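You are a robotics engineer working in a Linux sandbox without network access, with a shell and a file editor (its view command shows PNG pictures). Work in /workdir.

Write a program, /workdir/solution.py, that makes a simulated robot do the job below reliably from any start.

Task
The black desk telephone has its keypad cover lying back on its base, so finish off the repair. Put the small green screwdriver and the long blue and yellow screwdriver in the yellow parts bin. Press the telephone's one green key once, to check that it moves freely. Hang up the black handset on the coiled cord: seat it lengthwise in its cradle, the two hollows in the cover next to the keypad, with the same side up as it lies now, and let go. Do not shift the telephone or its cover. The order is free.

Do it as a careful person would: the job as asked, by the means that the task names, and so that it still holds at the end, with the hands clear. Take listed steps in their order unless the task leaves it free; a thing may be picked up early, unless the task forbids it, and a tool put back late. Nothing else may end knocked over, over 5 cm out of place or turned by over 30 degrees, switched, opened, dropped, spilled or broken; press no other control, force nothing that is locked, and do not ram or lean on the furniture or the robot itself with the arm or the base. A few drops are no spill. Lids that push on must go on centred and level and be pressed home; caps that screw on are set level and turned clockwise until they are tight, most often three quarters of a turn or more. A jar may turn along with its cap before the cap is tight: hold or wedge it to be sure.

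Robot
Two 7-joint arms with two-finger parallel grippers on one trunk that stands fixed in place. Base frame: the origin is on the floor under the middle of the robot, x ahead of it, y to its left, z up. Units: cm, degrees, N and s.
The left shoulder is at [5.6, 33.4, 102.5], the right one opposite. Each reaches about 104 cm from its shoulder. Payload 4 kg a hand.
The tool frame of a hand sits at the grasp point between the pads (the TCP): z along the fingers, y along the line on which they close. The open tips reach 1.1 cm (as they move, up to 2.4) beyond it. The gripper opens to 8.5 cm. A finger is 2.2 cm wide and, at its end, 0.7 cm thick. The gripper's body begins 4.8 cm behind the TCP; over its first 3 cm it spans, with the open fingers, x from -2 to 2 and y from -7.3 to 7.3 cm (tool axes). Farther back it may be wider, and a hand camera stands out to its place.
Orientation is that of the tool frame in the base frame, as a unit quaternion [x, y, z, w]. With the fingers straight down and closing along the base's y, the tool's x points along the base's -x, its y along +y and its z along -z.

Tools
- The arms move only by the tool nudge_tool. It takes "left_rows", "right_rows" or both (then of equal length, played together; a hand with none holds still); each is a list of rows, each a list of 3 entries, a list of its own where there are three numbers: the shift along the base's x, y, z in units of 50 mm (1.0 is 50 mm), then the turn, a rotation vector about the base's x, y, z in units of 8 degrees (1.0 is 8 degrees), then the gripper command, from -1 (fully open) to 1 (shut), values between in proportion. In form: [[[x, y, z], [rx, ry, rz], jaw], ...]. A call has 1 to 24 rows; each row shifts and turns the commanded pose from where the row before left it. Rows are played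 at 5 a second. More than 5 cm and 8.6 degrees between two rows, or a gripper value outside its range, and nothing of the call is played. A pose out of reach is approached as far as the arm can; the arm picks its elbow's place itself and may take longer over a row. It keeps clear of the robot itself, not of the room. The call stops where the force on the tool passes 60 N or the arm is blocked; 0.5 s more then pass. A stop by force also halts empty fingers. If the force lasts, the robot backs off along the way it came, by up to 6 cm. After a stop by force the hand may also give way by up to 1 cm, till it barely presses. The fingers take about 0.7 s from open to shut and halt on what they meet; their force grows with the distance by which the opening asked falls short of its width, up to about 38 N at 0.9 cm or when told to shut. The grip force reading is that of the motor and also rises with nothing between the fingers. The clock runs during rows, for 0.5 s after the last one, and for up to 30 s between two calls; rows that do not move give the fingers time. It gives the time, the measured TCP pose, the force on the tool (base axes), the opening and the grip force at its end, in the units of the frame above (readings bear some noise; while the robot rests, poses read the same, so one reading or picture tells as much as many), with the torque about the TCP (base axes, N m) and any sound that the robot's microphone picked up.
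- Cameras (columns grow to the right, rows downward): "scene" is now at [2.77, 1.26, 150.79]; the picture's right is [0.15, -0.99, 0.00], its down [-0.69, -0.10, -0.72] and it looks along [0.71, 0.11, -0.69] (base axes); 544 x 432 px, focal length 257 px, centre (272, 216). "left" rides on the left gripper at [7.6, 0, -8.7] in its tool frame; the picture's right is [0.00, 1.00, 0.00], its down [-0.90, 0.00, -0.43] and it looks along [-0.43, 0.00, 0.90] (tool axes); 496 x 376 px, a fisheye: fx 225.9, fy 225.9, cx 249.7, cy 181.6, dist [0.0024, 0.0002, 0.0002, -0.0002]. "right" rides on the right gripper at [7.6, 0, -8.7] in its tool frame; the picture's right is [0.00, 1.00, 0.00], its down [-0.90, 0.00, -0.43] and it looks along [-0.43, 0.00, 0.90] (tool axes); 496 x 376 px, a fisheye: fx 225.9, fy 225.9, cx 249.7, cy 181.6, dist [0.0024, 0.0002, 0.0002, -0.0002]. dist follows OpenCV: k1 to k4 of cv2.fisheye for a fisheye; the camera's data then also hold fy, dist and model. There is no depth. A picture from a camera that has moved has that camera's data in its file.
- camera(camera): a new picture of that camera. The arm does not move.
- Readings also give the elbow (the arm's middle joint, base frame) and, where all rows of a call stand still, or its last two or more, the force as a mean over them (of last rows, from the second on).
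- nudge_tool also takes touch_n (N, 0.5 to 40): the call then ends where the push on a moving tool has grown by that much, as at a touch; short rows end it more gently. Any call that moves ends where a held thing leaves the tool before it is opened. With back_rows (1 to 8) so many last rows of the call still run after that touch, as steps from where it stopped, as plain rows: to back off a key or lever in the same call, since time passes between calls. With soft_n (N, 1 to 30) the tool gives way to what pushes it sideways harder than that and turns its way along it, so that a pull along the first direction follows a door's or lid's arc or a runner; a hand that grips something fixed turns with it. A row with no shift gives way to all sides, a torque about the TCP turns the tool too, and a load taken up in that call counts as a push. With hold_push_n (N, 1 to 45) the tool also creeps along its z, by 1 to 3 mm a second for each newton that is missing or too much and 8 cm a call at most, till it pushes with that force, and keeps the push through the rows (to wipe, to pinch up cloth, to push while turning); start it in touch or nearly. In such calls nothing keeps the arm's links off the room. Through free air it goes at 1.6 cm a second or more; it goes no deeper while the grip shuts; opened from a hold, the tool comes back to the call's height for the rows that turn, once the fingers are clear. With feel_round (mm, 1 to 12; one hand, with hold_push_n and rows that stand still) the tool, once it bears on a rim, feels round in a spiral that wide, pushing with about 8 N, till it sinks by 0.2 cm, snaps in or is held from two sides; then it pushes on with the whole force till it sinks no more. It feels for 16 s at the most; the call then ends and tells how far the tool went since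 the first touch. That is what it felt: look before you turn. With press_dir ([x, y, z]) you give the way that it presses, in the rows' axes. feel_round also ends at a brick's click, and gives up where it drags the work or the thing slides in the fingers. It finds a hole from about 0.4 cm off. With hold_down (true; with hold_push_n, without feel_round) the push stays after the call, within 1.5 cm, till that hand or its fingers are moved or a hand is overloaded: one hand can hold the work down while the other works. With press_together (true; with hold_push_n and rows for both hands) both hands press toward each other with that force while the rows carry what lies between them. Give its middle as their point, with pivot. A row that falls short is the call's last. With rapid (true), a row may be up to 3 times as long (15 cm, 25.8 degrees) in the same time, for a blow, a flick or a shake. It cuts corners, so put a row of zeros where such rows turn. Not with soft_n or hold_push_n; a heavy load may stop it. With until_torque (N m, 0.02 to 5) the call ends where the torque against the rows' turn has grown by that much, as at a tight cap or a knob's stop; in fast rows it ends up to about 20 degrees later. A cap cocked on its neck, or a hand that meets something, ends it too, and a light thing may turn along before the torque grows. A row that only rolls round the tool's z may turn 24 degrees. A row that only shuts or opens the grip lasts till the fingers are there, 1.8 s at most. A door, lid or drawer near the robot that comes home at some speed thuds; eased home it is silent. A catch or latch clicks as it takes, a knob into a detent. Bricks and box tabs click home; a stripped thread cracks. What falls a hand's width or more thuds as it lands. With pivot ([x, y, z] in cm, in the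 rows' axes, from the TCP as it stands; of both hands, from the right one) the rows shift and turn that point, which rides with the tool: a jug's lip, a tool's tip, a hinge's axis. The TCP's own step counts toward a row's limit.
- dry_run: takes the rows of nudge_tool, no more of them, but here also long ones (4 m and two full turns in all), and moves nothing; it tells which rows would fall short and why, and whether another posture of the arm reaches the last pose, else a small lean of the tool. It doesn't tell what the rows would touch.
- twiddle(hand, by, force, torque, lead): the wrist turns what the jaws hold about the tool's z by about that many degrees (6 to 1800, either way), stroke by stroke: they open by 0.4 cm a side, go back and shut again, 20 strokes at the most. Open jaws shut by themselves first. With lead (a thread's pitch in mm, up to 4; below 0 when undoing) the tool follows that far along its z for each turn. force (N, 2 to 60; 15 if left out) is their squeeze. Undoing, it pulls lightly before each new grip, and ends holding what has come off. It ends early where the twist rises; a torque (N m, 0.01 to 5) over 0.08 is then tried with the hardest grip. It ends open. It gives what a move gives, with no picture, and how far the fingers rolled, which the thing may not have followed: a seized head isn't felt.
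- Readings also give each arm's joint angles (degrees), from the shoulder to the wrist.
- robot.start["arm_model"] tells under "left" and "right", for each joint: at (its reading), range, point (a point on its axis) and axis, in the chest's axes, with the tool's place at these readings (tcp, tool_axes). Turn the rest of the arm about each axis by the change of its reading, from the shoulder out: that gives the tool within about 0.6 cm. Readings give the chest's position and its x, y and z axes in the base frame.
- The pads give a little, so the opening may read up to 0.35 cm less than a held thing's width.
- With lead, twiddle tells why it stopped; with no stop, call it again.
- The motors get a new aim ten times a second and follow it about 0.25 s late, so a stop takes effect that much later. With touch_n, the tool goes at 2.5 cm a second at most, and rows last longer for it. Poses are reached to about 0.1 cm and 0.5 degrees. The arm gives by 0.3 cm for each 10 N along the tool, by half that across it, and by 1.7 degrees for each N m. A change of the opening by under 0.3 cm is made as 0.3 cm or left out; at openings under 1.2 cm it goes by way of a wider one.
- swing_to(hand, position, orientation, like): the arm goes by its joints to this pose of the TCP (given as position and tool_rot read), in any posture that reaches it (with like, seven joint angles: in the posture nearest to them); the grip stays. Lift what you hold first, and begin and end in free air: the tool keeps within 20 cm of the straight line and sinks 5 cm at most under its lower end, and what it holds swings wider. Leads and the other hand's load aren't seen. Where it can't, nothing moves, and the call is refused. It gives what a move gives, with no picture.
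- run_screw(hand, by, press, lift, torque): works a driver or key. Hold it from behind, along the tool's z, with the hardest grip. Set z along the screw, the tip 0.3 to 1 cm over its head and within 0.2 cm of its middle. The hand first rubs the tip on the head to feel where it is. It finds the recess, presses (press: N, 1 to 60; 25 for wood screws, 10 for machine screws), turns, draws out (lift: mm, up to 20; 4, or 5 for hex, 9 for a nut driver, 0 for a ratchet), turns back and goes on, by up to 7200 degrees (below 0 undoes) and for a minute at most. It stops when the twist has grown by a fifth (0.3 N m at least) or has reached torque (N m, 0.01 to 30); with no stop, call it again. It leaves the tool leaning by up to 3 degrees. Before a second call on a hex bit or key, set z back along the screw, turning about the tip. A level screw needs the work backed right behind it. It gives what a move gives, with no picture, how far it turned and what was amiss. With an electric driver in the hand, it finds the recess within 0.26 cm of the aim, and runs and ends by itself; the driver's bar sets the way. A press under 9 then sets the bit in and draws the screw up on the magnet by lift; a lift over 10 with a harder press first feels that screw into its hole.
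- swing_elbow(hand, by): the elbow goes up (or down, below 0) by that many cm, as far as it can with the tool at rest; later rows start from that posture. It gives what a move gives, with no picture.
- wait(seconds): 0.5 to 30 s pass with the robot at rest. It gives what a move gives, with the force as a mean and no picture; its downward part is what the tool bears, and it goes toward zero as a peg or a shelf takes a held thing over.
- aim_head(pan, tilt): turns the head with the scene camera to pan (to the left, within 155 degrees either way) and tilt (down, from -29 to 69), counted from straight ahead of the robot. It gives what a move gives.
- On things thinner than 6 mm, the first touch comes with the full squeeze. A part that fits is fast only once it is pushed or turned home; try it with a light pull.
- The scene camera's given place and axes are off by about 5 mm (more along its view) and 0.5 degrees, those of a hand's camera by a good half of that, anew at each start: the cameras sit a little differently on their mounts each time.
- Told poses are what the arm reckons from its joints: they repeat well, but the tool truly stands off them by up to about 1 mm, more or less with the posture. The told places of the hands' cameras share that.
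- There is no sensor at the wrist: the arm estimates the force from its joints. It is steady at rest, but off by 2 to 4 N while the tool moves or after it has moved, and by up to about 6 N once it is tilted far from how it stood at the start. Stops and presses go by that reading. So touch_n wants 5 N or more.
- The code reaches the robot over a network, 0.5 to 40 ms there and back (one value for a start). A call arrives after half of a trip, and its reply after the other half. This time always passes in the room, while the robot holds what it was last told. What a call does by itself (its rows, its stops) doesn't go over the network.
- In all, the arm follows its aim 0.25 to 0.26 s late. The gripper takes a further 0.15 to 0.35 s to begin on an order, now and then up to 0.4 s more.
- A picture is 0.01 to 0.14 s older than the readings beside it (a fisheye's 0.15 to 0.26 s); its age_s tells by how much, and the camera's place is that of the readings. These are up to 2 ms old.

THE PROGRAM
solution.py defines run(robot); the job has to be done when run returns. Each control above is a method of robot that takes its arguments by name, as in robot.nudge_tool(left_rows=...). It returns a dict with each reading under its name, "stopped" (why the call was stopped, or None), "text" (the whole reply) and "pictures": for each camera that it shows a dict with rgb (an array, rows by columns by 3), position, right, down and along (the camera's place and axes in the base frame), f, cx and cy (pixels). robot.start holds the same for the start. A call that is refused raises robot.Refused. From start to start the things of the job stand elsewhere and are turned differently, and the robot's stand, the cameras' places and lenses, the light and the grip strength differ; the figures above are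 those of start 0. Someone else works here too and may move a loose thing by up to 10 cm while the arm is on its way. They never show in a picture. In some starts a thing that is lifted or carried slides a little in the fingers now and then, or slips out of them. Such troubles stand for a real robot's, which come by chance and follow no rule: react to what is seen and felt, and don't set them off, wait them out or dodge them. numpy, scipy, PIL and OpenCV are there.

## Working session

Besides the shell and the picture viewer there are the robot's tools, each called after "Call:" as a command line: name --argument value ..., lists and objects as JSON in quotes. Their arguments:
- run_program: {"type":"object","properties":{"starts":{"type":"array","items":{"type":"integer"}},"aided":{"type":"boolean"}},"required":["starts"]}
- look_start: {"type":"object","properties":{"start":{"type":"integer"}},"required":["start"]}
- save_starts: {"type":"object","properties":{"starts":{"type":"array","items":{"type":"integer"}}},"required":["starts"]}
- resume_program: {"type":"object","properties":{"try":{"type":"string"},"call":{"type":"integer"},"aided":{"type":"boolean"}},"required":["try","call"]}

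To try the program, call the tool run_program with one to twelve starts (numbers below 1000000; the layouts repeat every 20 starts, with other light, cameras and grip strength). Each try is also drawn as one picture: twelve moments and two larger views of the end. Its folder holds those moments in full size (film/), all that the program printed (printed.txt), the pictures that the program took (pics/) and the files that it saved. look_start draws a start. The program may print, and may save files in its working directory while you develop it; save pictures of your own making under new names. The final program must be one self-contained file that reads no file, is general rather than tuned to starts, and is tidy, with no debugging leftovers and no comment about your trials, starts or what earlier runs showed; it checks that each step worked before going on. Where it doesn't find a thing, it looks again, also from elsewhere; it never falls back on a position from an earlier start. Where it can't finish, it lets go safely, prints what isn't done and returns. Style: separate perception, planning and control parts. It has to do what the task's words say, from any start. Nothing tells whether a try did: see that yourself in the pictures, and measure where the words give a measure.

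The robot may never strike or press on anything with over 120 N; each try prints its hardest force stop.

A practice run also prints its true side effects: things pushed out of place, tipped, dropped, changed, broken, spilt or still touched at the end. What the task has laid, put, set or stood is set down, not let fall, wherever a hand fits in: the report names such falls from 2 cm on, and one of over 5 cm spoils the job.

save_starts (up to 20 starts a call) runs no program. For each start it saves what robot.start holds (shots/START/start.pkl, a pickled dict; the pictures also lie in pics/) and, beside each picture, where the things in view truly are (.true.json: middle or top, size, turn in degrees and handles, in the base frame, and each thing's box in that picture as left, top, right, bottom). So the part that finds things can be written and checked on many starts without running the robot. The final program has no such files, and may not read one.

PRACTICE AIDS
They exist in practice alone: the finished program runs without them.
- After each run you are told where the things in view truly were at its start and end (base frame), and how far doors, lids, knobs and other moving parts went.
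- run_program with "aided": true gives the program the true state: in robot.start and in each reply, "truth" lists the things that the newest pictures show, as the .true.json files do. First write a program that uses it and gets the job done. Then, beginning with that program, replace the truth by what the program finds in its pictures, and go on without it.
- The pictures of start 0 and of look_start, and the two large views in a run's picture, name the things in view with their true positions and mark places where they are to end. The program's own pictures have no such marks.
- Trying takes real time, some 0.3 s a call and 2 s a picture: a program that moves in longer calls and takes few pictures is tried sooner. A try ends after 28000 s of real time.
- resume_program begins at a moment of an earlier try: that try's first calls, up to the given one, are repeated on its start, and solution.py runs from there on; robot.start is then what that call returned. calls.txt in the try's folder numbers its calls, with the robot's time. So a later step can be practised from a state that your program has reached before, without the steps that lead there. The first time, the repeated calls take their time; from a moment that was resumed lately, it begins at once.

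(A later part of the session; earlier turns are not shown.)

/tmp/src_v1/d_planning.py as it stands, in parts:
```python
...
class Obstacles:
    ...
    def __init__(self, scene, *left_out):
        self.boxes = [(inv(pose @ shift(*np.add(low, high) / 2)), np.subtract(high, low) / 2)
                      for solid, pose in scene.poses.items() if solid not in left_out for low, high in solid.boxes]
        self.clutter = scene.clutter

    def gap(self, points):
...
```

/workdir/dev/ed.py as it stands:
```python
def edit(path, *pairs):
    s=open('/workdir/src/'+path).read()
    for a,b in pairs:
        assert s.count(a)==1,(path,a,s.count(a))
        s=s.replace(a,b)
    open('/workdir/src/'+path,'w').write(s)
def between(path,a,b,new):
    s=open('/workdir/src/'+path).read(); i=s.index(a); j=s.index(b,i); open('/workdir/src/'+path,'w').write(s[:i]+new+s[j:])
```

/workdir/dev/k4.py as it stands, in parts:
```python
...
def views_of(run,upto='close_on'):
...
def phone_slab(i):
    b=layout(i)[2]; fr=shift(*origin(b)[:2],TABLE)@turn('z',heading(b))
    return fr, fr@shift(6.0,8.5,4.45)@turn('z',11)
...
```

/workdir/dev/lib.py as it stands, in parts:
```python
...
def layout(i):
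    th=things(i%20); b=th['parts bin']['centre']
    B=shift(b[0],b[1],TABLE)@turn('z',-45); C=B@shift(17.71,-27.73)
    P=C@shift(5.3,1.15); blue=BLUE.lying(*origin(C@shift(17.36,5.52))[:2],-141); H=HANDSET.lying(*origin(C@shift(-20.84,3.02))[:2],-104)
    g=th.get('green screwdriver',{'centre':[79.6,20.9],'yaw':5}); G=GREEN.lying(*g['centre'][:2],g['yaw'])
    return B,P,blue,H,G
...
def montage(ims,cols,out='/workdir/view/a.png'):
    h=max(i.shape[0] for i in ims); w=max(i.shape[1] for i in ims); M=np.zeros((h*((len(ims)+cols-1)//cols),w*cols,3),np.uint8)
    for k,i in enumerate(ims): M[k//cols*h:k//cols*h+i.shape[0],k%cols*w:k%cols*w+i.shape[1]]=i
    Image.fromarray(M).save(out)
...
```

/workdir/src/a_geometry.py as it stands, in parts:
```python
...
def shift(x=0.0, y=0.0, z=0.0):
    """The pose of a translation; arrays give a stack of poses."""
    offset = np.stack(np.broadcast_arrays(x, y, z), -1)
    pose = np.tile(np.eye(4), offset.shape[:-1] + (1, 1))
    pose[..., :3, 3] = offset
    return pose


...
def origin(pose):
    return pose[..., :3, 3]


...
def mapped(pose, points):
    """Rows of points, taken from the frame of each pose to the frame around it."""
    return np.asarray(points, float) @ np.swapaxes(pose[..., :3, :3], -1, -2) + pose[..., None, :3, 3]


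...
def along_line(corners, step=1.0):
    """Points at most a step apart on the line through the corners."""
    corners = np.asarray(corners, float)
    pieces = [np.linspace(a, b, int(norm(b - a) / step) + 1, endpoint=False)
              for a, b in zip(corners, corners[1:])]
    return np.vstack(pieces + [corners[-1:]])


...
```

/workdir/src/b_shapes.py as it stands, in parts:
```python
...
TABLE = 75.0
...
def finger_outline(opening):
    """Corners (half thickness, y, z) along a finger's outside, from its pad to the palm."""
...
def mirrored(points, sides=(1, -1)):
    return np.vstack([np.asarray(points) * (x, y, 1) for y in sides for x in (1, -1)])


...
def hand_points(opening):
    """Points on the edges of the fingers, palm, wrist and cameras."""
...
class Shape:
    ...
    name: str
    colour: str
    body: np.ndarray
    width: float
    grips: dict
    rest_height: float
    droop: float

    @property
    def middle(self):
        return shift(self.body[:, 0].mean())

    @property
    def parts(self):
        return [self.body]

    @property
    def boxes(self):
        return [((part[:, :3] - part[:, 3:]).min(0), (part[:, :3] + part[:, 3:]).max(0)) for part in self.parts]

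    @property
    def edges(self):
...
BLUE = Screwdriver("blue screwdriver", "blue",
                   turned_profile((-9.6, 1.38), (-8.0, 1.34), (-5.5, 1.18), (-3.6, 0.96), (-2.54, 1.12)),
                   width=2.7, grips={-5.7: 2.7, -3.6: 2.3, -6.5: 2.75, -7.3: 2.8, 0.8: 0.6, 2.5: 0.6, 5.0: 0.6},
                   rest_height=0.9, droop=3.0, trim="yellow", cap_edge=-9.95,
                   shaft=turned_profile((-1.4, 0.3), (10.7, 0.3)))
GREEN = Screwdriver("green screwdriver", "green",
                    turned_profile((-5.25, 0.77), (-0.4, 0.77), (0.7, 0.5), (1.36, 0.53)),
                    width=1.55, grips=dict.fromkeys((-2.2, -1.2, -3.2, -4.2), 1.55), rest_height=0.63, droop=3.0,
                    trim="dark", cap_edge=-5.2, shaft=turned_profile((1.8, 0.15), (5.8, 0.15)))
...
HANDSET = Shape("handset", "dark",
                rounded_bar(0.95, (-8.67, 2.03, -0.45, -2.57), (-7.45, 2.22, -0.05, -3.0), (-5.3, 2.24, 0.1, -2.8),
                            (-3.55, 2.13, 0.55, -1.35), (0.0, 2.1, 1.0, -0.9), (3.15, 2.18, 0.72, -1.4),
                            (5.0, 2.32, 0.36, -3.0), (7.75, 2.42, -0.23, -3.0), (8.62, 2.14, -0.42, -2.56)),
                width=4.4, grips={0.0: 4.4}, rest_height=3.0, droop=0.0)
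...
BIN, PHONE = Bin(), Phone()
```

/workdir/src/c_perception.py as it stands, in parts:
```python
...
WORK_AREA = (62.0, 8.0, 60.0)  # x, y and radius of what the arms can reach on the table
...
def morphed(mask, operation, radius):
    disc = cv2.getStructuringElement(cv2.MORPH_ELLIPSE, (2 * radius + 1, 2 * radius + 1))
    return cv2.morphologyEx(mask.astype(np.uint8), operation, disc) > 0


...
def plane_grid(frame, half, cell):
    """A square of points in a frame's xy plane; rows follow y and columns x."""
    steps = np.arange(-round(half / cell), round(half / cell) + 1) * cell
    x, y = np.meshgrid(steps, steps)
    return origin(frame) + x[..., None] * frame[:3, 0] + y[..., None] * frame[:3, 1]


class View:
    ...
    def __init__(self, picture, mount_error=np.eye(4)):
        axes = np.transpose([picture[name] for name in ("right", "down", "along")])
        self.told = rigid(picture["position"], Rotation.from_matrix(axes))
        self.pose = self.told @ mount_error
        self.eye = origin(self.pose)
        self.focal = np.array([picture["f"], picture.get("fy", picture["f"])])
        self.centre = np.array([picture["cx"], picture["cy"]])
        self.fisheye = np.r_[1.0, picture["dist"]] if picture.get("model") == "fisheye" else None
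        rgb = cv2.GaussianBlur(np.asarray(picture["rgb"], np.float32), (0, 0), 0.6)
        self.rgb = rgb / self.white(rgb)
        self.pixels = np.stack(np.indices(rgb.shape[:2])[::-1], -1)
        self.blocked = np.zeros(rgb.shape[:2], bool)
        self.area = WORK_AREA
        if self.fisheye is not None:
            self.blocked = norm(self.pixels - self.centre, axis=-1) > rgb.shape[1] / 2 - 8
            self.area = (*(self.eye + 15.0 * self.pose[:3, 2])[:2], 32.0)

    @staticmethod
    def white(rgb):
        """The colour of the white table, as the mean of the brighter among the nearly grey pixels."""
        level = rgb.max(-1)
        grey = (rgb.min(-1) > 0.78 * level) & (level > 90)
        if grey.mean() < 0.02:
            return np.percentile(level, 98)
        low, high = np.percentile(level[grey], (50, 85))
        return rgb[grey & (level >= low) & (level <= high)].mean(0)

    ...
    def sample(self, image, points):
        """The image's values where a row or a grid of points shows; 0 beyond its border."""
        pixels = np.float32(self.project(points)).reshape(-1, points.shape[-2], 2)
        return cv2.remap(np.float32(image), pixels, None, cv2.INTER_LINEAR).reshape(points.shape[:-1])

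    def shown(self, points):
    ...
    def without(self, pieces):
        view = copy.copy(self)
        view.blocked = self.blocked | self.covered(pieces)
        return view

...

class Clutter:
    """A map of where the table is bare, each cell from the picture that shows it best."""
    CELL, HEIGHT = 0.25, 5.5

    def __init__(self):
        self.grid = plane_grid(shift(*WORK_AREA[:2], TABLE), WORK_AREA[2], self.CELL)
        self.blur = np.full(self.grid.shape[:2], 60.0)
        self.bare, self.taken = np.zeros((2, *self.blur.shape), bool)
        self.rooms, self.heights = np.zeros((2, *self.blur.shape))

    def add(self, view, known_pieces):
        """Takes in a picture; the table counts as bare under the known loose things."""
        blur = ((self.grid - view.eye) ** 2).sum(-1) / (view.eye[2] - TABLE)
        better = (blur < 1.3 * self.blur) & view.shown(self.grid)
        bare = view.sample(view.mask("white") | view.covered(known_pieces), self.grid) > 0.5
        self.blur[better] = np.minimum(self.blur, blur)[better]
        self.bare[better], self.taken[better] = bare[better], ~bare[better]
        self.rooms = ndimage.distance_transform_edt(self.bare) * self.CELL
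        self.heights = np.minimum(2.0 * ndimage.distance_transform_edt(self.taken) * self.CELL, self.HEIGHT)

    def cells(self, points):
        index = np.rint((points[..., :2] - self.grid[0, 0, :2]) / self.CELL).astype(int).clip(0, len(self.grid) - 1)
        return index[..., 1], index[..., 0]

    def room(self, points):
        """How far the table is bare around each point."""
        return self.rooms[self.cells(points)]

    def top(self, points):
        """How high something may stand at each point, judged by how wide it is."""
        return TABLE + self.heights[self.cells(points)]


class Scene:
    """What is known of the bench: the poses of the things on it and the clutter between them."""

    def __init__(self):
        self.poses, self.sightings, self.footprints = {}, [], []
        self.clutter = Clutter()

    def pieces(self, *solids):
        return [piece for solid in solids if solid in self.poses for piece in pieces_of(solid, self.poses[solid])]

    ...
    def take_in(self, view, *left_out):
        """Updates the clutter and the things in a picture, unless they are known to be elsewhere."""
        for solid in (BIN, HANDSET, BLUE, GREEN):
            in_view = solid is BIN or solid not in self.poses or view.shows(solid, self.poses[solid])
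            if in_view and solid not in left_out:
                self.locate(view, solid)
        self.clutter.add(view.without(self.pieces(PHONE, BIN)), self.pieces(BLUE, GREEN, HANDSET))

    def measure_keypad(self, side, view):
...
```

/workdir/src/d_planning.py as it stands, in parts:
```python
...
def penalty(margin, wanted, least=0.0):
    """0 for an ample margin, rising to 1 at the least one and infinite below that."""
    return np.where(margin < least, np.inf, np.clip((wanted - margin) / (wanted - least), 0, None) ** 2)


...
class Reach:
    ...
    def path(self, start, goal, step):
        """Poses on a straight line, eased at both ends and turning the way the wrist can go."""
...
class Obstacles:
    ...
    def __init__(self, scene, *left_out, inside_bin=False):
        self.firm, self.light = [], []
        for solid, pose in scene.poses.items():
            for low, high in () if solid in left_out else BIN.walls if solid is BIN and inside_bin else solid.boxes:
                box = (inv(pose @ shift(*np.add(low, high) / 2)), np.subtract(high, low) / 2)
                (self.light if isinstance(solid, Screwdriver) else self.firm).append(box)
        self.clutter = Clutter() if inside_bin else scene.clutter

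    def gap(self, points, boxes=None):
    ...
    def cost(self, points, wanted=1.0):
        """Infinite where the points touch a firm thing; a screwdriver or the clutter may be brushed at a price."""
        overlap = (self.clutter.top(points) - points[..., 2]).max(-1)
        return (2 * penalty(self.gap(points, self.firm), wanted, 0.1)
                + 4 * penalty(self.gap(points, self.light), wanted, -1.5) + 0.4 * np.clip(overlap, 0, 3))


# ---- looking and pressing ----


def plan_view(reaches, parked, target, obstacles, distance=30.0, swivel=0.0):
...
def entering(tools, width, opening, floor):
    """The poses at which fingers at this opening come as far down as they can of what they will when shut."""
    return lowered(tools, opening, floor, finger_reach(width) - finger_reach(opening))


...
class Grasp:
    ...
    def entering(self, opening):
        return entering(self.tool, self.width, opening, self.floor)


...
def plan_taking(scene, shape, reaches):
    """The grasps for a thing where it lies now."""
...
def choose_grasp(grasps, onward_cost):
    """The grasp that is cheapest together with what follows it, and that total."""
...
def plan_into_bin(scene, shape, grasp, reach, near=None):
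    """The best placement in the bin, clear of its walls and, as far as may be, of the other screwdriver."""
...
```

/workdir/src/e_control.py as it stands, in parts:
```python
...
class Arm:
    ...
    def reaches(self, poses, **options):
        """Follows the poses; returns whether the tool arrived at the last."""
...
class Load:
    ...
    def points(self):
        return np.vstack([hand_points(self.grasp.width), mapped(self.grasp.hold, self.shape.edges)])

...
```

```bash
cd /workdir && cat dev/k4.py dev/k1.py dev/plantest2.py dev/hooks.py dev/lib.py dev/ed.py dev/build.sh dev/log.sh; ls runs shots
```

```text
from k1 import *
import ast
def views_of(run,upto='close_on'):
    d='/workdir/runs/'+run; f=d+'/log.txt' if os.path.exists(d+'/log.txt') else d+'/printed.txt'
    L=open(f).read().splitlines(); w={'L':8.5,'R':8.5}; out=[]; mounts={}
    for l in L:
        if '> '+upto in l: break
        m=re.search(r'#(\d+) nudge_tool (.) .* w ([\d.]+)',l)
        if m: w[m.group(2)]=float(m.group(3))
        m=re.search(r'#(\d+) camera (left|right)',l)
        if m: out.append((int(m.group(1)),m.group(2),w[m.group(2)[0].upper()]))
        if 'keys' in l and '{' in l: mounts=ast.literal_eval(l[l.index('{'):])
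    return [load(pic(run,c),o,twist(np.array(mounts[s]))) for c,s,o in out]
def phone_slab(i):
    b=layout(i)[2]; fr=shift(*origin(b)[:2],TABLE)@turn('z',heading(b))
    return fr, fr@shift(6.0,8.5,4.45)@turn('z',11)
if __name__=='__main__':
  ims=[]
  for run in sys.argv[1:]:
    i=int(run.split('start')[1]); vs=views_of(run); fr,slab=phone_slab(i); B,Pn,bl,H,G=layout(i)
    cell=0.25; levels=np.arange(0.5,5.6,0.5)
    grid=np.stack([plane_grid(fr@shift(-2,3,h),16,cell) for h in levels])
    lo=np.full(grid.shape,9.0); hi=np.zeros(grid.shape); bare=np.zeros(grid.shape[:-1],int); n=bare*0
    for v in vs:
        v=v.without(pieces_of(BIN,B)); g=grid.reshape(-1,grid.shape[-2],3)
        ok=v.shown(g).reshape(bare.shape)
        col=np.stack([v.sample(np.sqrt(v.rgb[...,k].clip(0,1)),g) for k in range(3)],-1).reshape(grid.shape)
        white=morphed(v.mask('white'),cv2.MORPH_OPEN,2)
        bare+=ok&(v.sample(white,g).reshape(bare.shape)>0.99); n+=ok
        lo[ok]=np.minimum(lo,col)[ok]; hi[ok]=np.maximum(hi,col)[ok]
    for occ in (bare==0,(bare==0)&((hi-lo).max(-1)<0.3),(bare==0)&((hi-lo).max(-1)<0.4)):
        top=(occ*levels[:,None,None]).max(0)
        im=cv2.applyColorMap(np.uint8(top/5.5*255),cv2.COLORMAP_JET)[...,::-1]; im=cv2.resize(im,None,fx=3,fy=3,interpolation=cv2.INTER_NEAREST).copy()
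        pts=mapped(inv(fr@shift(-18,-13))@slab,[(-8.5,-3.95,0),(8.5,-3.95,0),(8.5,3.95,0),(-8.5,3.95,0)])[:,:2]/cell*3
        cv2.polylines(im,[np.int32(pts)],True,(255,255,255),1); ims.append(im[::-1])
    v=vs[-3]; g=plane_grid(fr@shift(-2,3,1.0),16,cell/3); ims.append(np.uint8(np.stack([v.sample(v.raw[...,k],g) for k in range(3)],-1))[::-1])
    print(run,len(vs))
  montage(ims,4)
from lib import *
import re
def pic(run,call):
    n=0
    for l in open(f'/workdir/runs/{run}/calls.txt'):
        m=re.match(r'\s*(\d+)',l)
        if m and 'camera' in l.split()[:4]:
            if int(m.group(1))==call: break
            n+=1
    fs=[f for f in sorted(glob.glob(f'/workdir/runs/{run}/pics/*.png')) if not os.path.basename(f).startswith('000')]
    return fs[n]
def P(x,y,z,yaw,pitch): return shift(x,y,z)@turn('z',yaw)@turn('y',pitch)
if __name__=='__main__':
    ims=[]
    for call,sh,w,told,fit in [(67,BLUE,2.79,P(73.13,-7.59,83.95,-140.6,3.2),P(73.23,-7.62,84.92,-139.6,-3.2)),(96,BLUE,2.67,P(67.79,14.83,83.88,-179.1,2.8),P(68.03,14.85,84.44,-179.6,3.3)),
        (140,GREEN,1.53,P(78.71,26.36,83.69,36.3,3.1),P(77.39,25.38,86.57,36.4,-39.2)),(198,GREEN,1.53,P(78.64,26.43,83.53,36.2,2.8),P(78.62,26.35,83.53,36.2,2.8))]:
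        v=load(pic('017_start21',call),w)
        a=fit_outline(v,sh,told,AS_TAKEN)
        print(call,agreement(v,sh,told),agreement(v,sh,a),agreement(v,sh,fit),unevenness(v,sh,a),unevenness(v,sh,fit))
        ims.append(draw(v,[(sh,a)],[silhouette(v,sh,a)],2.0)[180:752,280:720])
    montage(ims,4)
from lib import *
from plantest import reaches,RS,L
def scene_of(i):
    sc=Scene(); sc.poses=dict(zip((BIN,PHONE,BLUE,HANDSET,GREEN),layout(2)))
    D=layout(i)[0]@inv(layout(2)[0]); sc.poses={k:D@p for k,p in sc.poses.items()}
    for n in('012','037','043','096'):
        v=L(n); v.pose=D@v.pose; v.eye=origin(v.pose); sc.take_in(v,BIN,HANDSET,BLUE,GREEN)
    sc.poses[GREEN]=layout(i)[4]; sc.footprints=sc.pieces(*sc.poses)
    return sc
if __name__=='__main__':
  for i in (map(int,sys.argv[1:]) if sys.argv[1:] else range(20)):
    sc=scene_of(i); B,P=sc.poses[BIN],sc.poses[PHONE]; print(i)
    for shape in (BLUE,GREEN):
        t=time.time(); cache={}
        def tobin(g):
            if g.style not in cache: cache[g.style]=plan_into_bin(sc,shape,g,reaches[g.side])
            return cache[g.style].cost
        gs=plan_taking(sc,shape,RS); g,tot=choose_grasp(gs,lambda g:min(tobin(g),3)); sc.poses.pop(shape)
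        if g is None: print('   NO GRASP'); continue
        s='   %s %s open %.1f cost %.2f + %.2f %.1fs'%(shape.name[:4],g.style,g.opening,g.cost,tobin(g),time.time()-t); t=time.time()
        if tobin(g)>3.5:
            cache={}; ob=Obstacles(sc); ch=lambda ly: choose_grasp(plan_grasps(shape,ly,RS,ob,PLAIN_FIT),tobin)
            pl=plan_onto_table(sc,shape,g,reaches[g.side],lambda ly:ch(ly)[1])
            if pl.tool is None: print(s,'   NO RELAY'); continue
            g,tot=ch(pl.thing); loc=inv(B)@pl.thing; s+=' | relay %.2f %s %d %s %.2f %.2f %.1fs'%(pl.cost,origin(loc)[:2].round(),round(heading(loc)),g.style,g.cost,tobin(g),time.time()-t)
        pl=cache[g.style]; loc=inv(B)@pl.thing; print(s,'| bin',origin(loc).round(1),round(heading(loc)))
        sc.lay(shape,pl.thing)
    t=time.time(); gs=plan_taking(sc,HANDSET,RS)
    g,tot=choose_grasp(gs,lambda g:plan_onto_cradle(g,reaches[g.side],P,Obstacles(sc,HANDSET)).cost); print('   handset',g.style,g.opening,'%.2f %.2f'%(g.cost,tot),'%.1fs'%(time.time()-t))


# ---- development logging (not part of the final file) ----
import time as _time, traceback as _tb, functools as _ft
_depth = [0]
_log = []
def _p(*a):
    if not _log: _log.append(open("log.txt", "w"))
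    print("  " * _depth[0] + " ".join(str(x) for x in a), file=_log[0], flush=True)
def _ps(p):
    if p is None: return "None"
    return "(%.2f %.2f %.2f|yaw %.1f pitch %.1f)" % (*origin(p), heading(p), -np.degrees(np.arcsin(np.clip(p[2, 0], -1, 1))))
def _fmt(x):
    if isinstance(x, np.ndarray) and x.shape == (4, 4): return _ps(x)
    if isinstance(x, np.ndarray): return str(np.round(x, 1).tolist()) if x.size < 8 else "array%s" % (x.shape,)
    if isinstance(x, Grasp): return "Grasp%s open %.1f cost %.2f tool %s" % (x.style, x.opening, x.cost, _ps(x.tool))
    if isinstance(x, Placement): return "Placement(%.2f tool %s thing %s)" % (x.cost, _ps(x.tool), _ps(x.thing))
    if hasattr(x, "name"): return x.name
    if isinstance(x, Arm): return x.side
    if isinstance(x, tuple): return "(" + ", ".join(_fmt(y) for y in x) + ")"
    if isinstance(x, (float, np.floating)): return "%.2f" % x
    if isinstance(x, (bool, np.bool_, int, str, type(None))): return str(x)
    return type(x).__name__
def _trace(cls, name):
    f = getattr(cls, name)
    @_ft.wraps(f)
    def g(self, *a, **k):
        _p(">", name, *[_fmt(x) for x in a]); _depth[0] += 1
        try:
            r = f(self, *a, **k)
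        except Setback as e:
            _depth[0] -= 1; _p("! %s: %s" % (name, e)); raise
        _depth[0] -= 1
        if r is not None: _p("<", name, _fmt(r))
        return r
    setattr(cls, name, g)
for _n, _f in list(vars(Job).items()):
    if callable(_f) and _n not in ("__init__", "stowed", "grasps", "into_bin", "onto_cradle", "open_steps", "attempt", "work", "require", "bring", "look_at"):
        _trace(Job, _n)
_trace(Arm, "press"); _trace(Arm, "feel_toward")
_locate = Scene.locate
def _loc(self, view, solid, *a, **k):
    r = _locate(self, view, solid, *a, **k)
    _p("  locate", solid.name, _ps(self.poses[solid]) if r else None); return r
Scene.locate = _loc
_mk = Scene.measure_keypad
def _mkp(self, side, view):
    r = _mk(self, side, view)
    if r: _p("  phone", _ps(self.poses[PHONE]), "keys", len(self.sightings[-1][2]), {s: np.round(np.r_[origin(m), rotation_of(m).as_rotvec(degrees=True)], 2).tolist() for s, m in r.items()})
    return r
Scene.measure_keypad = _mkp
_lib = Scene.look_into_bin
def _libp(self, view):
    r = _lib(self, view); _p("  in bin", [s.name for s in r]); return r
Scene.look_into_bin = _libp
def _wrap_fn(name, show):
    f = globals()[name]
    def g(*a, **k):
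        t = _time.process_time(); r = f(*a, **k); _p("  %s [%.1fs]" % (name, _time.process_time() - t), show(r, a)); return r
    globals()[name] = g
_wrap_fn("fit_held", lambda r, a: "told %s fitted %s rel %s fit %.2f" % (_ps(a[2]), _ps(r[0]), _ps(inv(a[2]) @ r[0]), r[1]))
_wrap_fn("plan_onto_table", lambda r, a: _fmt(r))
_lower = Job.into_bin
def _ib(self, shape, grasp, near=None):
    r = _lower(self, shape, grasp, near)
    if self.load is not None and grasp is self.load.grasp: _p("  into_bin", _fmt(r))
    return r
Job.into_bin = _ib

class _Spy:
    def __init__(self, robot):
        self._r, self._n, self._pic = robot, 0, 0
        self.start, self.Refused = robot.start, robot.Refused
    def __getattr__(self, name):
        f = getattr(self._r, name)
        def g(**k):
            self._n += 1
            r = f(**k)
            side = k.get("hand") or ("left" if "left_rows" in k else "right" if "right_rows" in k else None)
            s = "#%d %s" % (self._n, name)
            if name == "camera": s += " " + k["camera"]
            if side:
                rows = k.get(side + "_rows")
                s += " %s t=%.0f" % (side[0].upper(), r["clock"]) + (" rows %d" % len(rows) if rows else "")
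                s += " at %s F %s w %.2f" % (np.round(r[side + "_position"], 2).tolist(), np.round(r[side + "_wrist_force"], 1).tolist(), r[side + "_grip_width"])
                s += " j3 %.0f" % r[side + "_joint angles"][2]
            if r.get("stopped"): s += " STOPPED " + str(r["stopped"])[11:75]
            heard = [l for l in r.get("text", "").splitlines() if "heard" in l]
            if heard: s += " " + " ".join(heard)
            if side and r[side + "_grip_width"] < 5 and r.get("truth"):
                tool = rigid(r[side + "_position"], Rotation.from_quat(r[side + "_tool_rot"]))
                for t in r["truth"]:
                    if t["name"] in ("blue screwdriver", "green screwdriver", "telephone handset") and norm(np.subtract(t["centre"], origin(tool))) < 12:
                        s += " | %s %s span %.1f" % (t["name"][:5], np.round(mapped(inv(tool), [t["centre"]])[0], 1).tolist(), np.ptp(t["foot_top_z"]))
            if name != "wait" or heard: _p(s)
            return r
        return g

_run = run
def run(robot):
    t = _time.process_time()
    try:
        _run(_Spy(robot))
    except Exception:
        print(_tb.format_exc())
    print("cpu %.0f s" % (_time.process_time() - t))
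import sys, json, time, glob, os
sys.path.insert(0,'/workdir/dev')
from PIL import Image
for _f in ('a_geometry','b_shapes','c_perception','d_planning'):
    exec(compile(open(f'/workdir/src/{_f}.py').read(),_f,'exec'))
from layouts import things
np.set_printoptions(precision=2,suppress=True,linewidth=190)
def layout(i):
    th=things(i%20); b=th['parts bin']['centre']
    B=shift(b[0],b[1],TABLE)@turn('z',-45); C=B@shift(17.71,-27.73)
    P=C@shift(5.3,1.15); blue=BLUE.lying(*origin(C@shift(17.36,5.52))[:2],-141); H=HANDSET.lying(*origin(C@shift(-20.84,3.02))[:2],-104)
    g=th.get('green screwdriver',{'centre':[79.6,20.9],'yaw':5}); G=GREEN.lying(*g['centre'][:2],g['yaw'])
    return B,P,blue,H,G
def load(path,opening=8.5,mount=None):
    d=json.load(open(path[:-4]+'.json')); d['rgb']=np.array(Image.open(path).convert('RGB'))
    v=View(d,np.eye(4) if mount is None else mount); v.raw=d['rgb']
    if v.fisheye is not None:
        v.tool=v.told@inv(CAMERA_MOUNT); v.blocked|=v.covered([mapped(v.tool,p) for p in hand_pieces(opening)])
    return v
def draw(v,items=(),masks=(),scale=1.0):
    im=cv2.resize(v.raw,None,fx=scale,fy=scale,interpolation=cv2.INTER_CUBIC); im=(255*(im/255.)**0.75).astype(np.uint8)
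    def outline(m,c):
        m=cv2.resize(m.astype(np.uint8),im.shape[1::-1],interpolation=cv2.INTER_NEAREST); im[(m>0)&(cv2.erode(m,np.ones((3,3)))==0)]=c
    outline(v.blocked,(255,0,255))
    for m in masks: outline(m,(0,255,255))
    for solid,pose in items:
        if pose is None: continue
        px=v.pixels.reshape(-1,2); k=close_by(v,solid,pose,px,2.5); m=np.zeros(len(px),bool); m[k]=solid.gaps(pose,v.eye,v.rays(px[k]))<0; outline(m.reshape(v.blocked.shape),(255,0,0))
    return im
def montage(ims,cols,out='/workdir/view/a.png'):
    h=max(i.shape[0] for i in ims); w=max(i.shape[1] for i in ims); M=np.zeros((h*((len(ims)+cols-1)//cols),w*cols,3),np.uint8)
    for k,i in enumerate(ims): M[k//cols*h:k//cols*h+i.shape[0],k%cols*w:k%cols*w+i.shape[1]]=i
    Image.fromarray(M).save(out)
def err(p,t):
    if p is None: return 'None'
    d=inv(t)@p; return '(%.2f %.2f %.2f|%.1f)'%(*origin(d),heading(d))
def edit(path, *pairs):
    s=open('/workdir/src/'+path).read()
    for a,b in pairs:
        assert s.count(a)==1,(path,a,s.count(a))
        s=s.replace(a,b)
    open('/workdir/src/'+path,'w').write(s)
def between(path,a,b,new):
    s=open('/workdir/src/'+path).read(); i=s.index(a); j=s.index(b,i); open('/workdir/src/'+path,'w').write(s[:i]+new+s[j:])
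#!/bin/bash
cd /workdir
if [ "$1" = final ]; then cat src/[a-f]_*.py > solution.py; else cat src/[a-f]_*.py dev/hooks.py > solution.py; fi
python -c "import ast,sys; ast.parse(open('solution.py').read())" && python -c "import solution" && wc -l solution.py
#!/bin/bash
# log.sh run [from to width]: the log without routine lines
f=/workdir/runs/$1/log.txt; [ -f $f ] || f=$(ls /workdir/runs/$1/*/log.txt 2>/dev/null | head -1); [ -f "$f" ] || f=/workdir/runs/$1/printed.txt
grep -v "locate .* None\|< feel\|> feel\|< look_at\|> look_at\|< measure\|> measure\|> refine\|> calibrate\|> close_on\|> hover\|> let_go\|camera [lr]" $f | sed 's/^ *//; s/nudge_tool/nt/; s/ screwdriver//g' | cut -c1-${4:-170} | sed -n "${2:-1},${3:-400}p"
runs:
002_start5
003_start0
004_start2
005_start2
006_start5
007_start5
008_start2
009_start2
010_start2
011_start0
011_start1
011_start5
012_start1
013_start1
014_start1
015_start1
016_start1
017_start20
017_start21
017_start23
017_start25
018_start20
019_start20
019_start24
019_start30
019_start39

shots:
0
1
10
11
12
13
14
15
16
17
18
19
2
3
4
5
6
7
8
9
```

```bash
cd /workdir && cat > /tmp/e1.py <<'EOF'
import sys; sys.path.insert(0,'/workdir/dev')
from ed import *
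edit('c_perception.py',
("""        self.pose = self.told @ mount_error
        self.eye = origin(self.pose)
""","""        self.pose = self.told @ mount_error
"""),
("""    @staticmethod
    def white(rgb):""","""    @property
    def eye(self):
        return origin(self.pose)

    @staticmethod
    def white(rgb):"""),
("""        return cv2.remap(np.float32(image), pixels, None, cv2.INTER_LINEAR).reshape(points.shape[:-1])
""","""        return cv2.remap(np.float32(image), pixels, None, cv2.INTER_LINEAR).reshape(points.shape[:-1] + image.shape[2:])
"""),
("""        self.clutter.add(view.without(self.pieces(PHONE, BIN)), self.pieces(BLUE, GREEN, HANDSET))
""","""        self.map_clutter(view)

    def map_clutter(self, *views):
        for view in views:
            self.clutter.carve(view.without(self.pieces(PHONE, BIN)))
        self.clutter.settle(self.pieces(PHONE, BIN), self.pieces(BLUE, GREEN, HANDSET))
"""))
between('c_perception.py','class Clutter:','class Scene:','''class Clutter:
    """Whatever else stands on the table, as the cells of space that no picture has shown to be empty.

    A cell is empty if the bare table shows behind it, or if two pictures disagree on its colour.
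    """
    CELL, HEIGHT, RANGE = 0.4, 5.5, 42.0

    def __init__(self):
        self.levels = TABLE + np.arange(self.CELL / 2, self.HEIGHT + 2.0, self.CELL)
        self.grid = np.stack([plane_grid(shift(*WORK_AREA[:2], z), WORK_AREA[2], self.CELL) for z in self.levels])
        self.darkest, self.brightest = np.ones(self.grid.shape, np.float32), np.zeros(self.grid.shape, np.float32)
        self.open = np.zeros(self.grid.shape[:3], bool)
        self.gaps, self.rooms = np.full(self.open.shape, self.HEIGHT), np.zeros(self.open.shape[1:])

    def index(self, points):
        """The level, row and column of each point."""
        return np.moveaxis((points - self.grid[0, 0, 0]) / self.CELL, -1, 0)[::-1]

    def carve(self, view):
        _, rows, columns = self.index(view.eye + [[-self.RANGE], [self.RANGE]]).astype(int).clip(0)
        window = np.s_[:, slice(*rows), slice(*columns)]
        table = morphed(view.mask("white"), cv2.MORPH_OPEN, 2)
        seen = view.sample(np.dstack([np.sqrt(view.rgb.clip(0, 1)), ~view.blocked, table]), self.grid[window])
        colours, shown = seen[..., :3], seen[..., 3:4] > 0.99
        np.minimum(self.darkest[window], colours, out=self.darkest[window], where=shown)
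        np.maximum(self.brightest[window], colours, out=self.brightest[window], where=shown)
        self.open[window] |= seen[..., 4] > 0.99

    def under(self, pieces):
        """The columns of cells that convex pieces stand in or next to."""
        mask = np.zeros(self.rooms.shape, np.uint8)
        for corners in pieces:
            cv2.fillConvexPoly(mask, cv2.convexHull(np.int32(np.rint(self.index(corners)[:0:-1].T))), 1)
        return morphed(mask, cv2.MORPH_DILATE, 1)

    def settle(self, fixed_pieces, loose_pieces):
        """Works out the distances anew, leaving out the known things; under loose ones the table counts as bare."""
        self.open |= self.under(loose_pieces)
        spread = (self.brightest - self.darkest).max(-1)
        taken = (spread >= 0) & (spread < 0.3) & ~self.open & ~self.under(fixed_pieces)
        taken[self.levels > TABLE + self.HEIGHT] = False
        self.gaps = ndimage.distance_transform_edt(~np.logical_or.accumulate(taken[::-1])[::-1], self.CELL)
        self.rooms = ndimage.distance_transform_edt(self.open[0], self.CELL)

    def gap(self, points):
        """How far each point is from the clutter."""
        return ndimage.map_coordinates(self.gaps, self.index(points), order=1, mode="nearest")

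    def room(self, points):
        """How far the table is bare around each point."""
        return ndimage.map_coordinates(self.rooms, self.index(points)[1:], order=0, mode="nearest")


''')
edit('d_planning.py',
("""        self.clutter = Clutter() if inside_bin else scene.clutter
""","""        self.clutter = scene.clutter
"""),
("""        \"\"\"Infinite where the points touch a firm thing; a screwdriver or the clutter may be brushed at a price.\"\"\"
        overlap = (self.clutter.top(points) - points[..., 2]).max(-1)
        return (2 * penalty(self.gap(points, self.firm), wanted, 0.1)
                + 4 * penalty(self.gap(points, self.light), wanted, -1.5) + 0.4 * np.clip(overlap, 0, 3))
""","""        \"\"\"Infinite where the points touch a firm thing; a screwdriver or the clutter may be brushed at a price.

        That price grows with the height, for a tall thing is easily tipped.
        \"\"\"
        price = np.interp(points[..., 2] - TABLE, (1.5, 3.0), (0.15, 1.5))
        return (2 * penalty(self.gap(points, self.firm), wanted, 0.1)
                + 4 * penalty(self.gap(points, self.light), wanted, -1.5)
                + (price * penalty(self.clutter.gap(points), 1.2)).sum(-1))
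"""))
EOF
python /tmp/e1.py && cat > dev/k5.py <<'EOF'
from k4 import *
from plantest import reaches,RS
def scene_from(run,i=None,upto='close_on',green=None):
    j=int(run.split('start')[1]); i=j if i is None else i
    sc=Scene(); sc.poses=dict(zip((BIN,PHONE,BLUE,HANDSET,GREEN),layout(i)))
    D=layout(i)[0]@inv(layout(j)[0]); vs=views_of(run,upto)
    for v in vs: v.pose=D@v.pose
    g=sc.poses[GREEN]; sc.poses[GREEN]=D@layout(j)[4]
    sc.map_clutter(*vs); sc.poses[GREEN]=g; sc.footprints=sc.pieces(*sc.poses)
    return sc,vs
def slab_gap(i,g):
    fr,slab=phone_slab(i)
    pts=np.vstack([mapped(shift(z=z)@g.entering(g.opening),dense(g.opening)) for z in np.arange(0,6,0.5)]+[mapped(g.tool,dense(g.width))])
    b=np.abs(mapped(inv(slab),pts))-(8.5,3.95,0.55)
    return (norm(np.maximum(b,0),axis=-1)+np.minimum(b.max(-1),0)).min()
def dense(o): return np.vstack([mirrored(along_line(finger_outline(o),0.3)),mirrored(along_line(finger_outline(o),0.3)*(0,1,1)),hand_points(o)])
def show(sc,i,half=40):
    c=sc.clutter; top=((c.gaps==0)*(c.levels-TABLE)[:,None,None]).max(0)
    im=cv2.applyColorMap(np.uint8(top/5.5*255),cv2.COLORMAP_JET)[...,::-1].copy(); im[(top==0)]=(90,90,90); im[c.open[0]&(top==0)]=255
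    im=cv2.resize(im,None,fx=3,fy=3,interpolation=cv2.INTER_NEAREST)
    px=lambda p: np.int32((c.index(np.asarray(p))[:0:-1].T+0.5)*3)
    cv2.polylines(im,[px(mapped(phone_slab(i)[1],[(-8.5,-3.95,0),(8.5,-3.95,0),(8.5,3.95,0),(-8.5,3.95,0)]))],True,(0,0,0),1)
    for p in sc.pieces(*sc.poses): cv2.polylines(im,[cv2.convexHull(px(p))],True,(255,0,255),1)
    m=px([origin(sc.poses[PHONE])])[0]; h=int(half/c.CELL*3)
    im=np.pad(im,((h,h),(h,h),(0,0)))[m[1]:m[1]+2*h,m[0]:m[0]+2*h]
    return im[::-1]
if __name__=='__main__':
    ims=[]
    for run in sys.argv[1:]:
        t=time.time(); sc,vs=scene_from(run); print(run,len(vs),time.time()-t); ims.append(show(sc,int(run.split('start')[1])))
    montage(ims,2)
EOF
cd dev && python k5.py 019_start20 019_start24 019_start30 019_start39
```

```text
019_start20 12 4.366224527359009
019_start24 12 4.024800539016724
019_start30 12 4.151751518249512
019_start39 12 3.757948637008667
```

View /workdir/view/a.png

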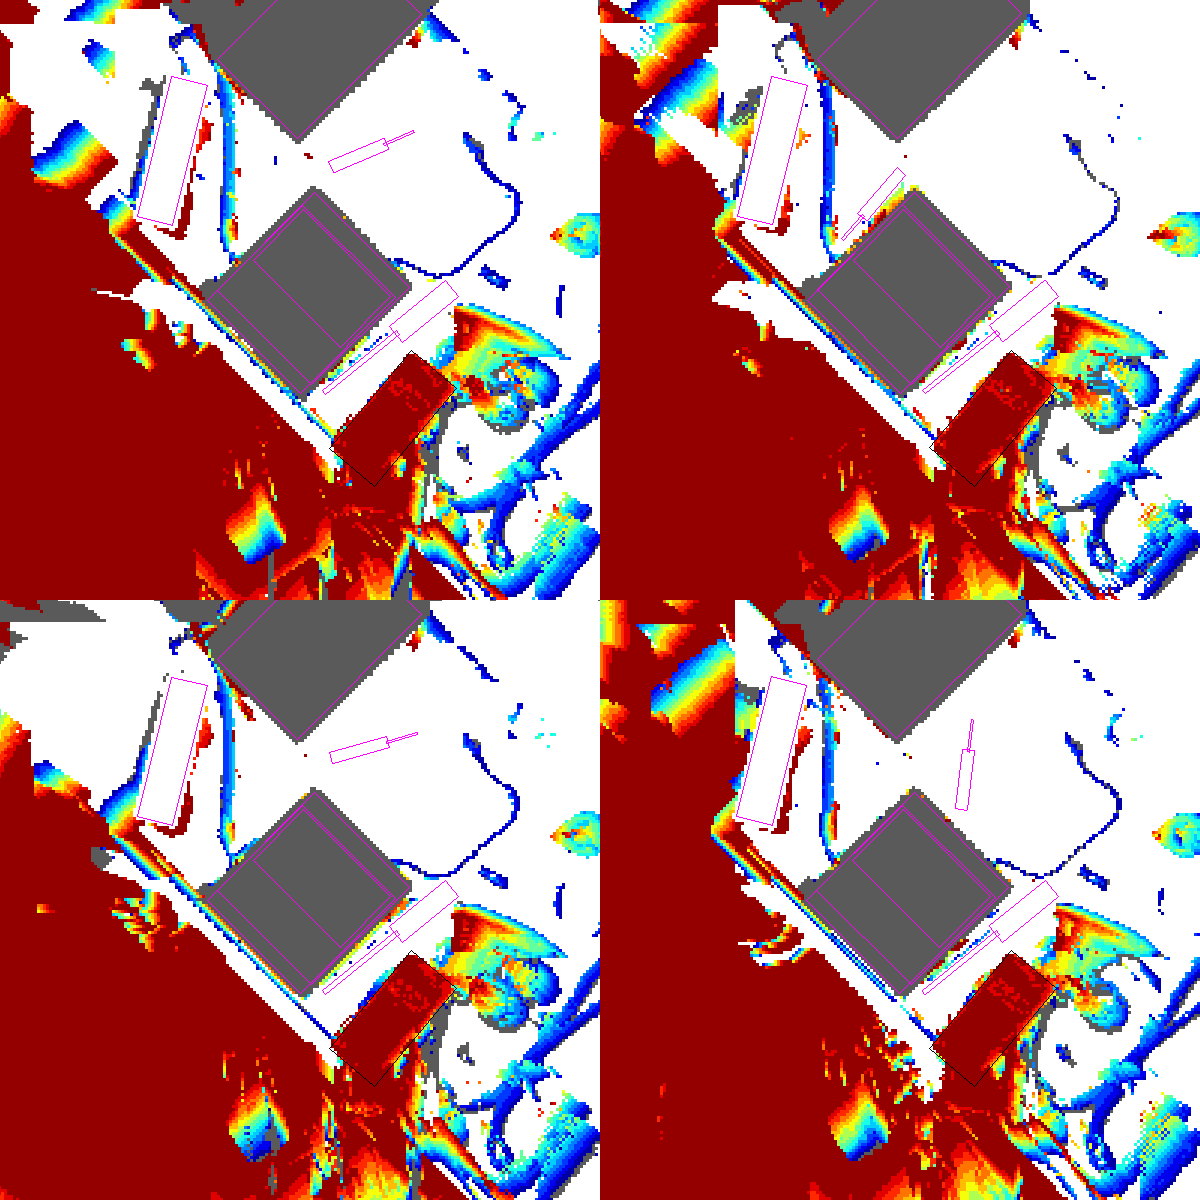

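View /workdir/start0/pics/000_scene.png

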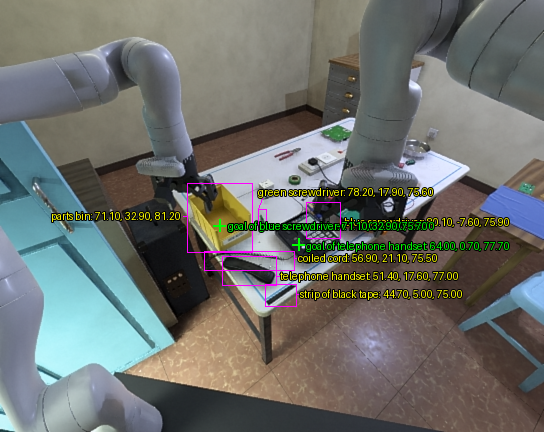

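```bash
cd /workdir && cat > /tmp/e1.py <<'EOF'
import sys; sys.path.insert(0,'/workdir/dev')
from ed import *
edit('c_perception.py',
("""        self.gaps = ndimage.distance_transform_edt(~np.logical_or.accumulate(taken[::-1])[::-1], self.CELL)
""","""        standing = ndimage.binary_opening(np.logical_or.accumulate(taken[::-1])[::-1], np.ones((1, 3, 3)))
        self.gaps = ndimage.distance_transform_edt(~standing, self.CELL)
"""))
EOF
python /tmp/e1.py && cat > dev/k6.py <<'EOF'
from k5 import *
runs=sys.argv[1].split(',')
for i in (map(int,sys.argv[2:]) if sys.argv[2:] else range(20)):
    run=runs[i%len(runs)]
    sc,vs=scene_from(run,i); cache={}; shape=BLUE; t=time.time()
    def tobin(g):
        if g.style not in cache: cache[g.style]=plan_into_bin(sc,shape,g,reaches[g.side])
        return cache[g.style].cost
    gs=plan_taking(sc,shape,RS); g,tot=choose_grasp(gs,lambda g:min(tobin(g),3))
    loc=inv(sc.poses[BLUE])@g.tool
    print(i,run,g.style,'open %.1f off %.1f roll %.0f cost %.2f + %.2f  slab gap %.2f hull cost %.2f  %.1fs'%(g.opening,loc[1,3],np.degrees(np.arcsin(g.tool[2,1])),g.cost,tobin(g),slab_gap(i,g),
       (lambda p:(np.interp(p[...,2]-TABLE,(1.5,3.0),(0.15,1.5))*penalty(sc.clutter.gap(p),1.2)).sum())(mapped(g.entering(g.opening),hand_points(g.opening))),time.time()-t))
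EOF
cd dev && (python k6.py 019_start20,019_start24,019_start30,019_start39 0 1 2 3 4 5 6 7 8 9 > /tmp/o1 & python k6.py 019_start20,019_start24,019_start30,019_start39 10 11 12 13 14 15 16 17 18 19 > /tmp/o2; wait; cat /tmp/o1 /tmp/o2)
```

```text
0 019_start20 ('right', -7.3, 180, 30) open 3.6 off 0.2 roll -8 cost 3.91 + inf  slab gap 0.55 hull cost 1.23  1.1s
1 019_start24 ('right', -5.7, 180, 18) open 3.5 off 0.1 roll -4 cost 2.19 + inf  slab gap 0.61 hull cost 0.39  1.7s
2 019_start30 ('right', -3.6, 0, 6) open 3.1 off 0.1 roll 4 cost 2.78 + 0.84  slab gap 0.53 hull cost 1.11  1.8s
3 019_start39 ('right', -6.5, 180, 18) open 3.5 off 0.1 roll -4 cost 2.09 + inf  slab gap 1.34 hull cost 0.44  1.8s
4 019_start20 ('right', -6.5, 180, 24) open 3.5 off 0.2 roll -8 cost 2.76 + inf  slab gap 0.52 hull cost 0.80  1.1s
5 019_start24 ('right', -5.7, 180, 12) open 3.5 off 0.1 roll -4 cost 1.99 + inf  slab gap 1.12 hull cost 0.49  1.8s
6 019_start30 ('right', -5.7, 180, 12) open 3.5 off 0.2 roll -8 cost 1.85 + inf  slab gap 0.96 hull cost 0.79  1.5s
7 019_start39 ('right', -6.5, 180, 24) open 3.5 off 0.2 roll -8 cost 2.80 + inf  slab gap 0.52 hull cost 0.83  0.8s
8 019_start20 ('right', -3.6, 0, 6) open 3.1 off 0.1 roll 4 cost 2.49 + 0.84  slab gap 0.53 hull cost 0.82  1.2s
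9 019_start24 ('right', -5.7, 0, -12) open 3.5 off 0.1 roll 4 cost 1.99 + inf  slab gap 1.12 hull cost 0.50  1.5s
10 019_start30 ('right', -6.5, 0, -24) open 3.5 off 0.1 roll 4 cost 4.03 + inf  slab gap 0.76 hull cost 0.94  1.5s
11 019_start39 ('right', -3.6, 0, 12) open 3.1 off 0.1 roll 4 cost 2.26 + 0.88  slab gap 0.96 hull cost 0.30  3.7s
12 019_start20 ('right', -5.7, 180, 12) open 3.5 off 0.2 roll -8 cost 1.32 + inf  slab gap 0.96 hull cost 0.26  2.3s
13 019_start24 ('right', -5.7, 180, 12) open 3.5 off 0.1 roll -4 cost 1.99 + inf  slab gap 1.12 hull cost 0.49  1.8s
14 019_start30 ('right', -5.7, 180, 12) open 3.5 off 0.2 roll -8 cost 1.85 + inf  slab gap 0.96 hull cost 0.79  1.6s
15 019_start39 ('right', -6.5, 0, -24) open 3.5 off 0.2 roll 8 cost 2.29 + inf  slab gap 0.52 hull cost 0.73  1.1s
16 019_start20 ('right', -5.7, 180, 12) open 3.5 off 0.1 roll -4 cost 2.00 + inf  slab gap 1.12 hull cost 0.50  1.1s
17 019_start24 ('right', -5.7, 0, -12) open 3.5 off 0.1 roll 4 cost 1.99 + inf  slab gap 1.12 hull cost 0.49  1.4s
18 019_start30 ('right', -3.6, 0, 6) open 3.1 off 0.1 roll 4 cost 2.78 + 0.84  slab gap 0.53 hull cost 1.11  1.0s
19 019_start39 ('right', -5.7, 180, 18) open 3.5 off 0.1 roll -4 cost 2.19 + inf  slab gap 0.61 hull cost 0.39  1.1s
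```

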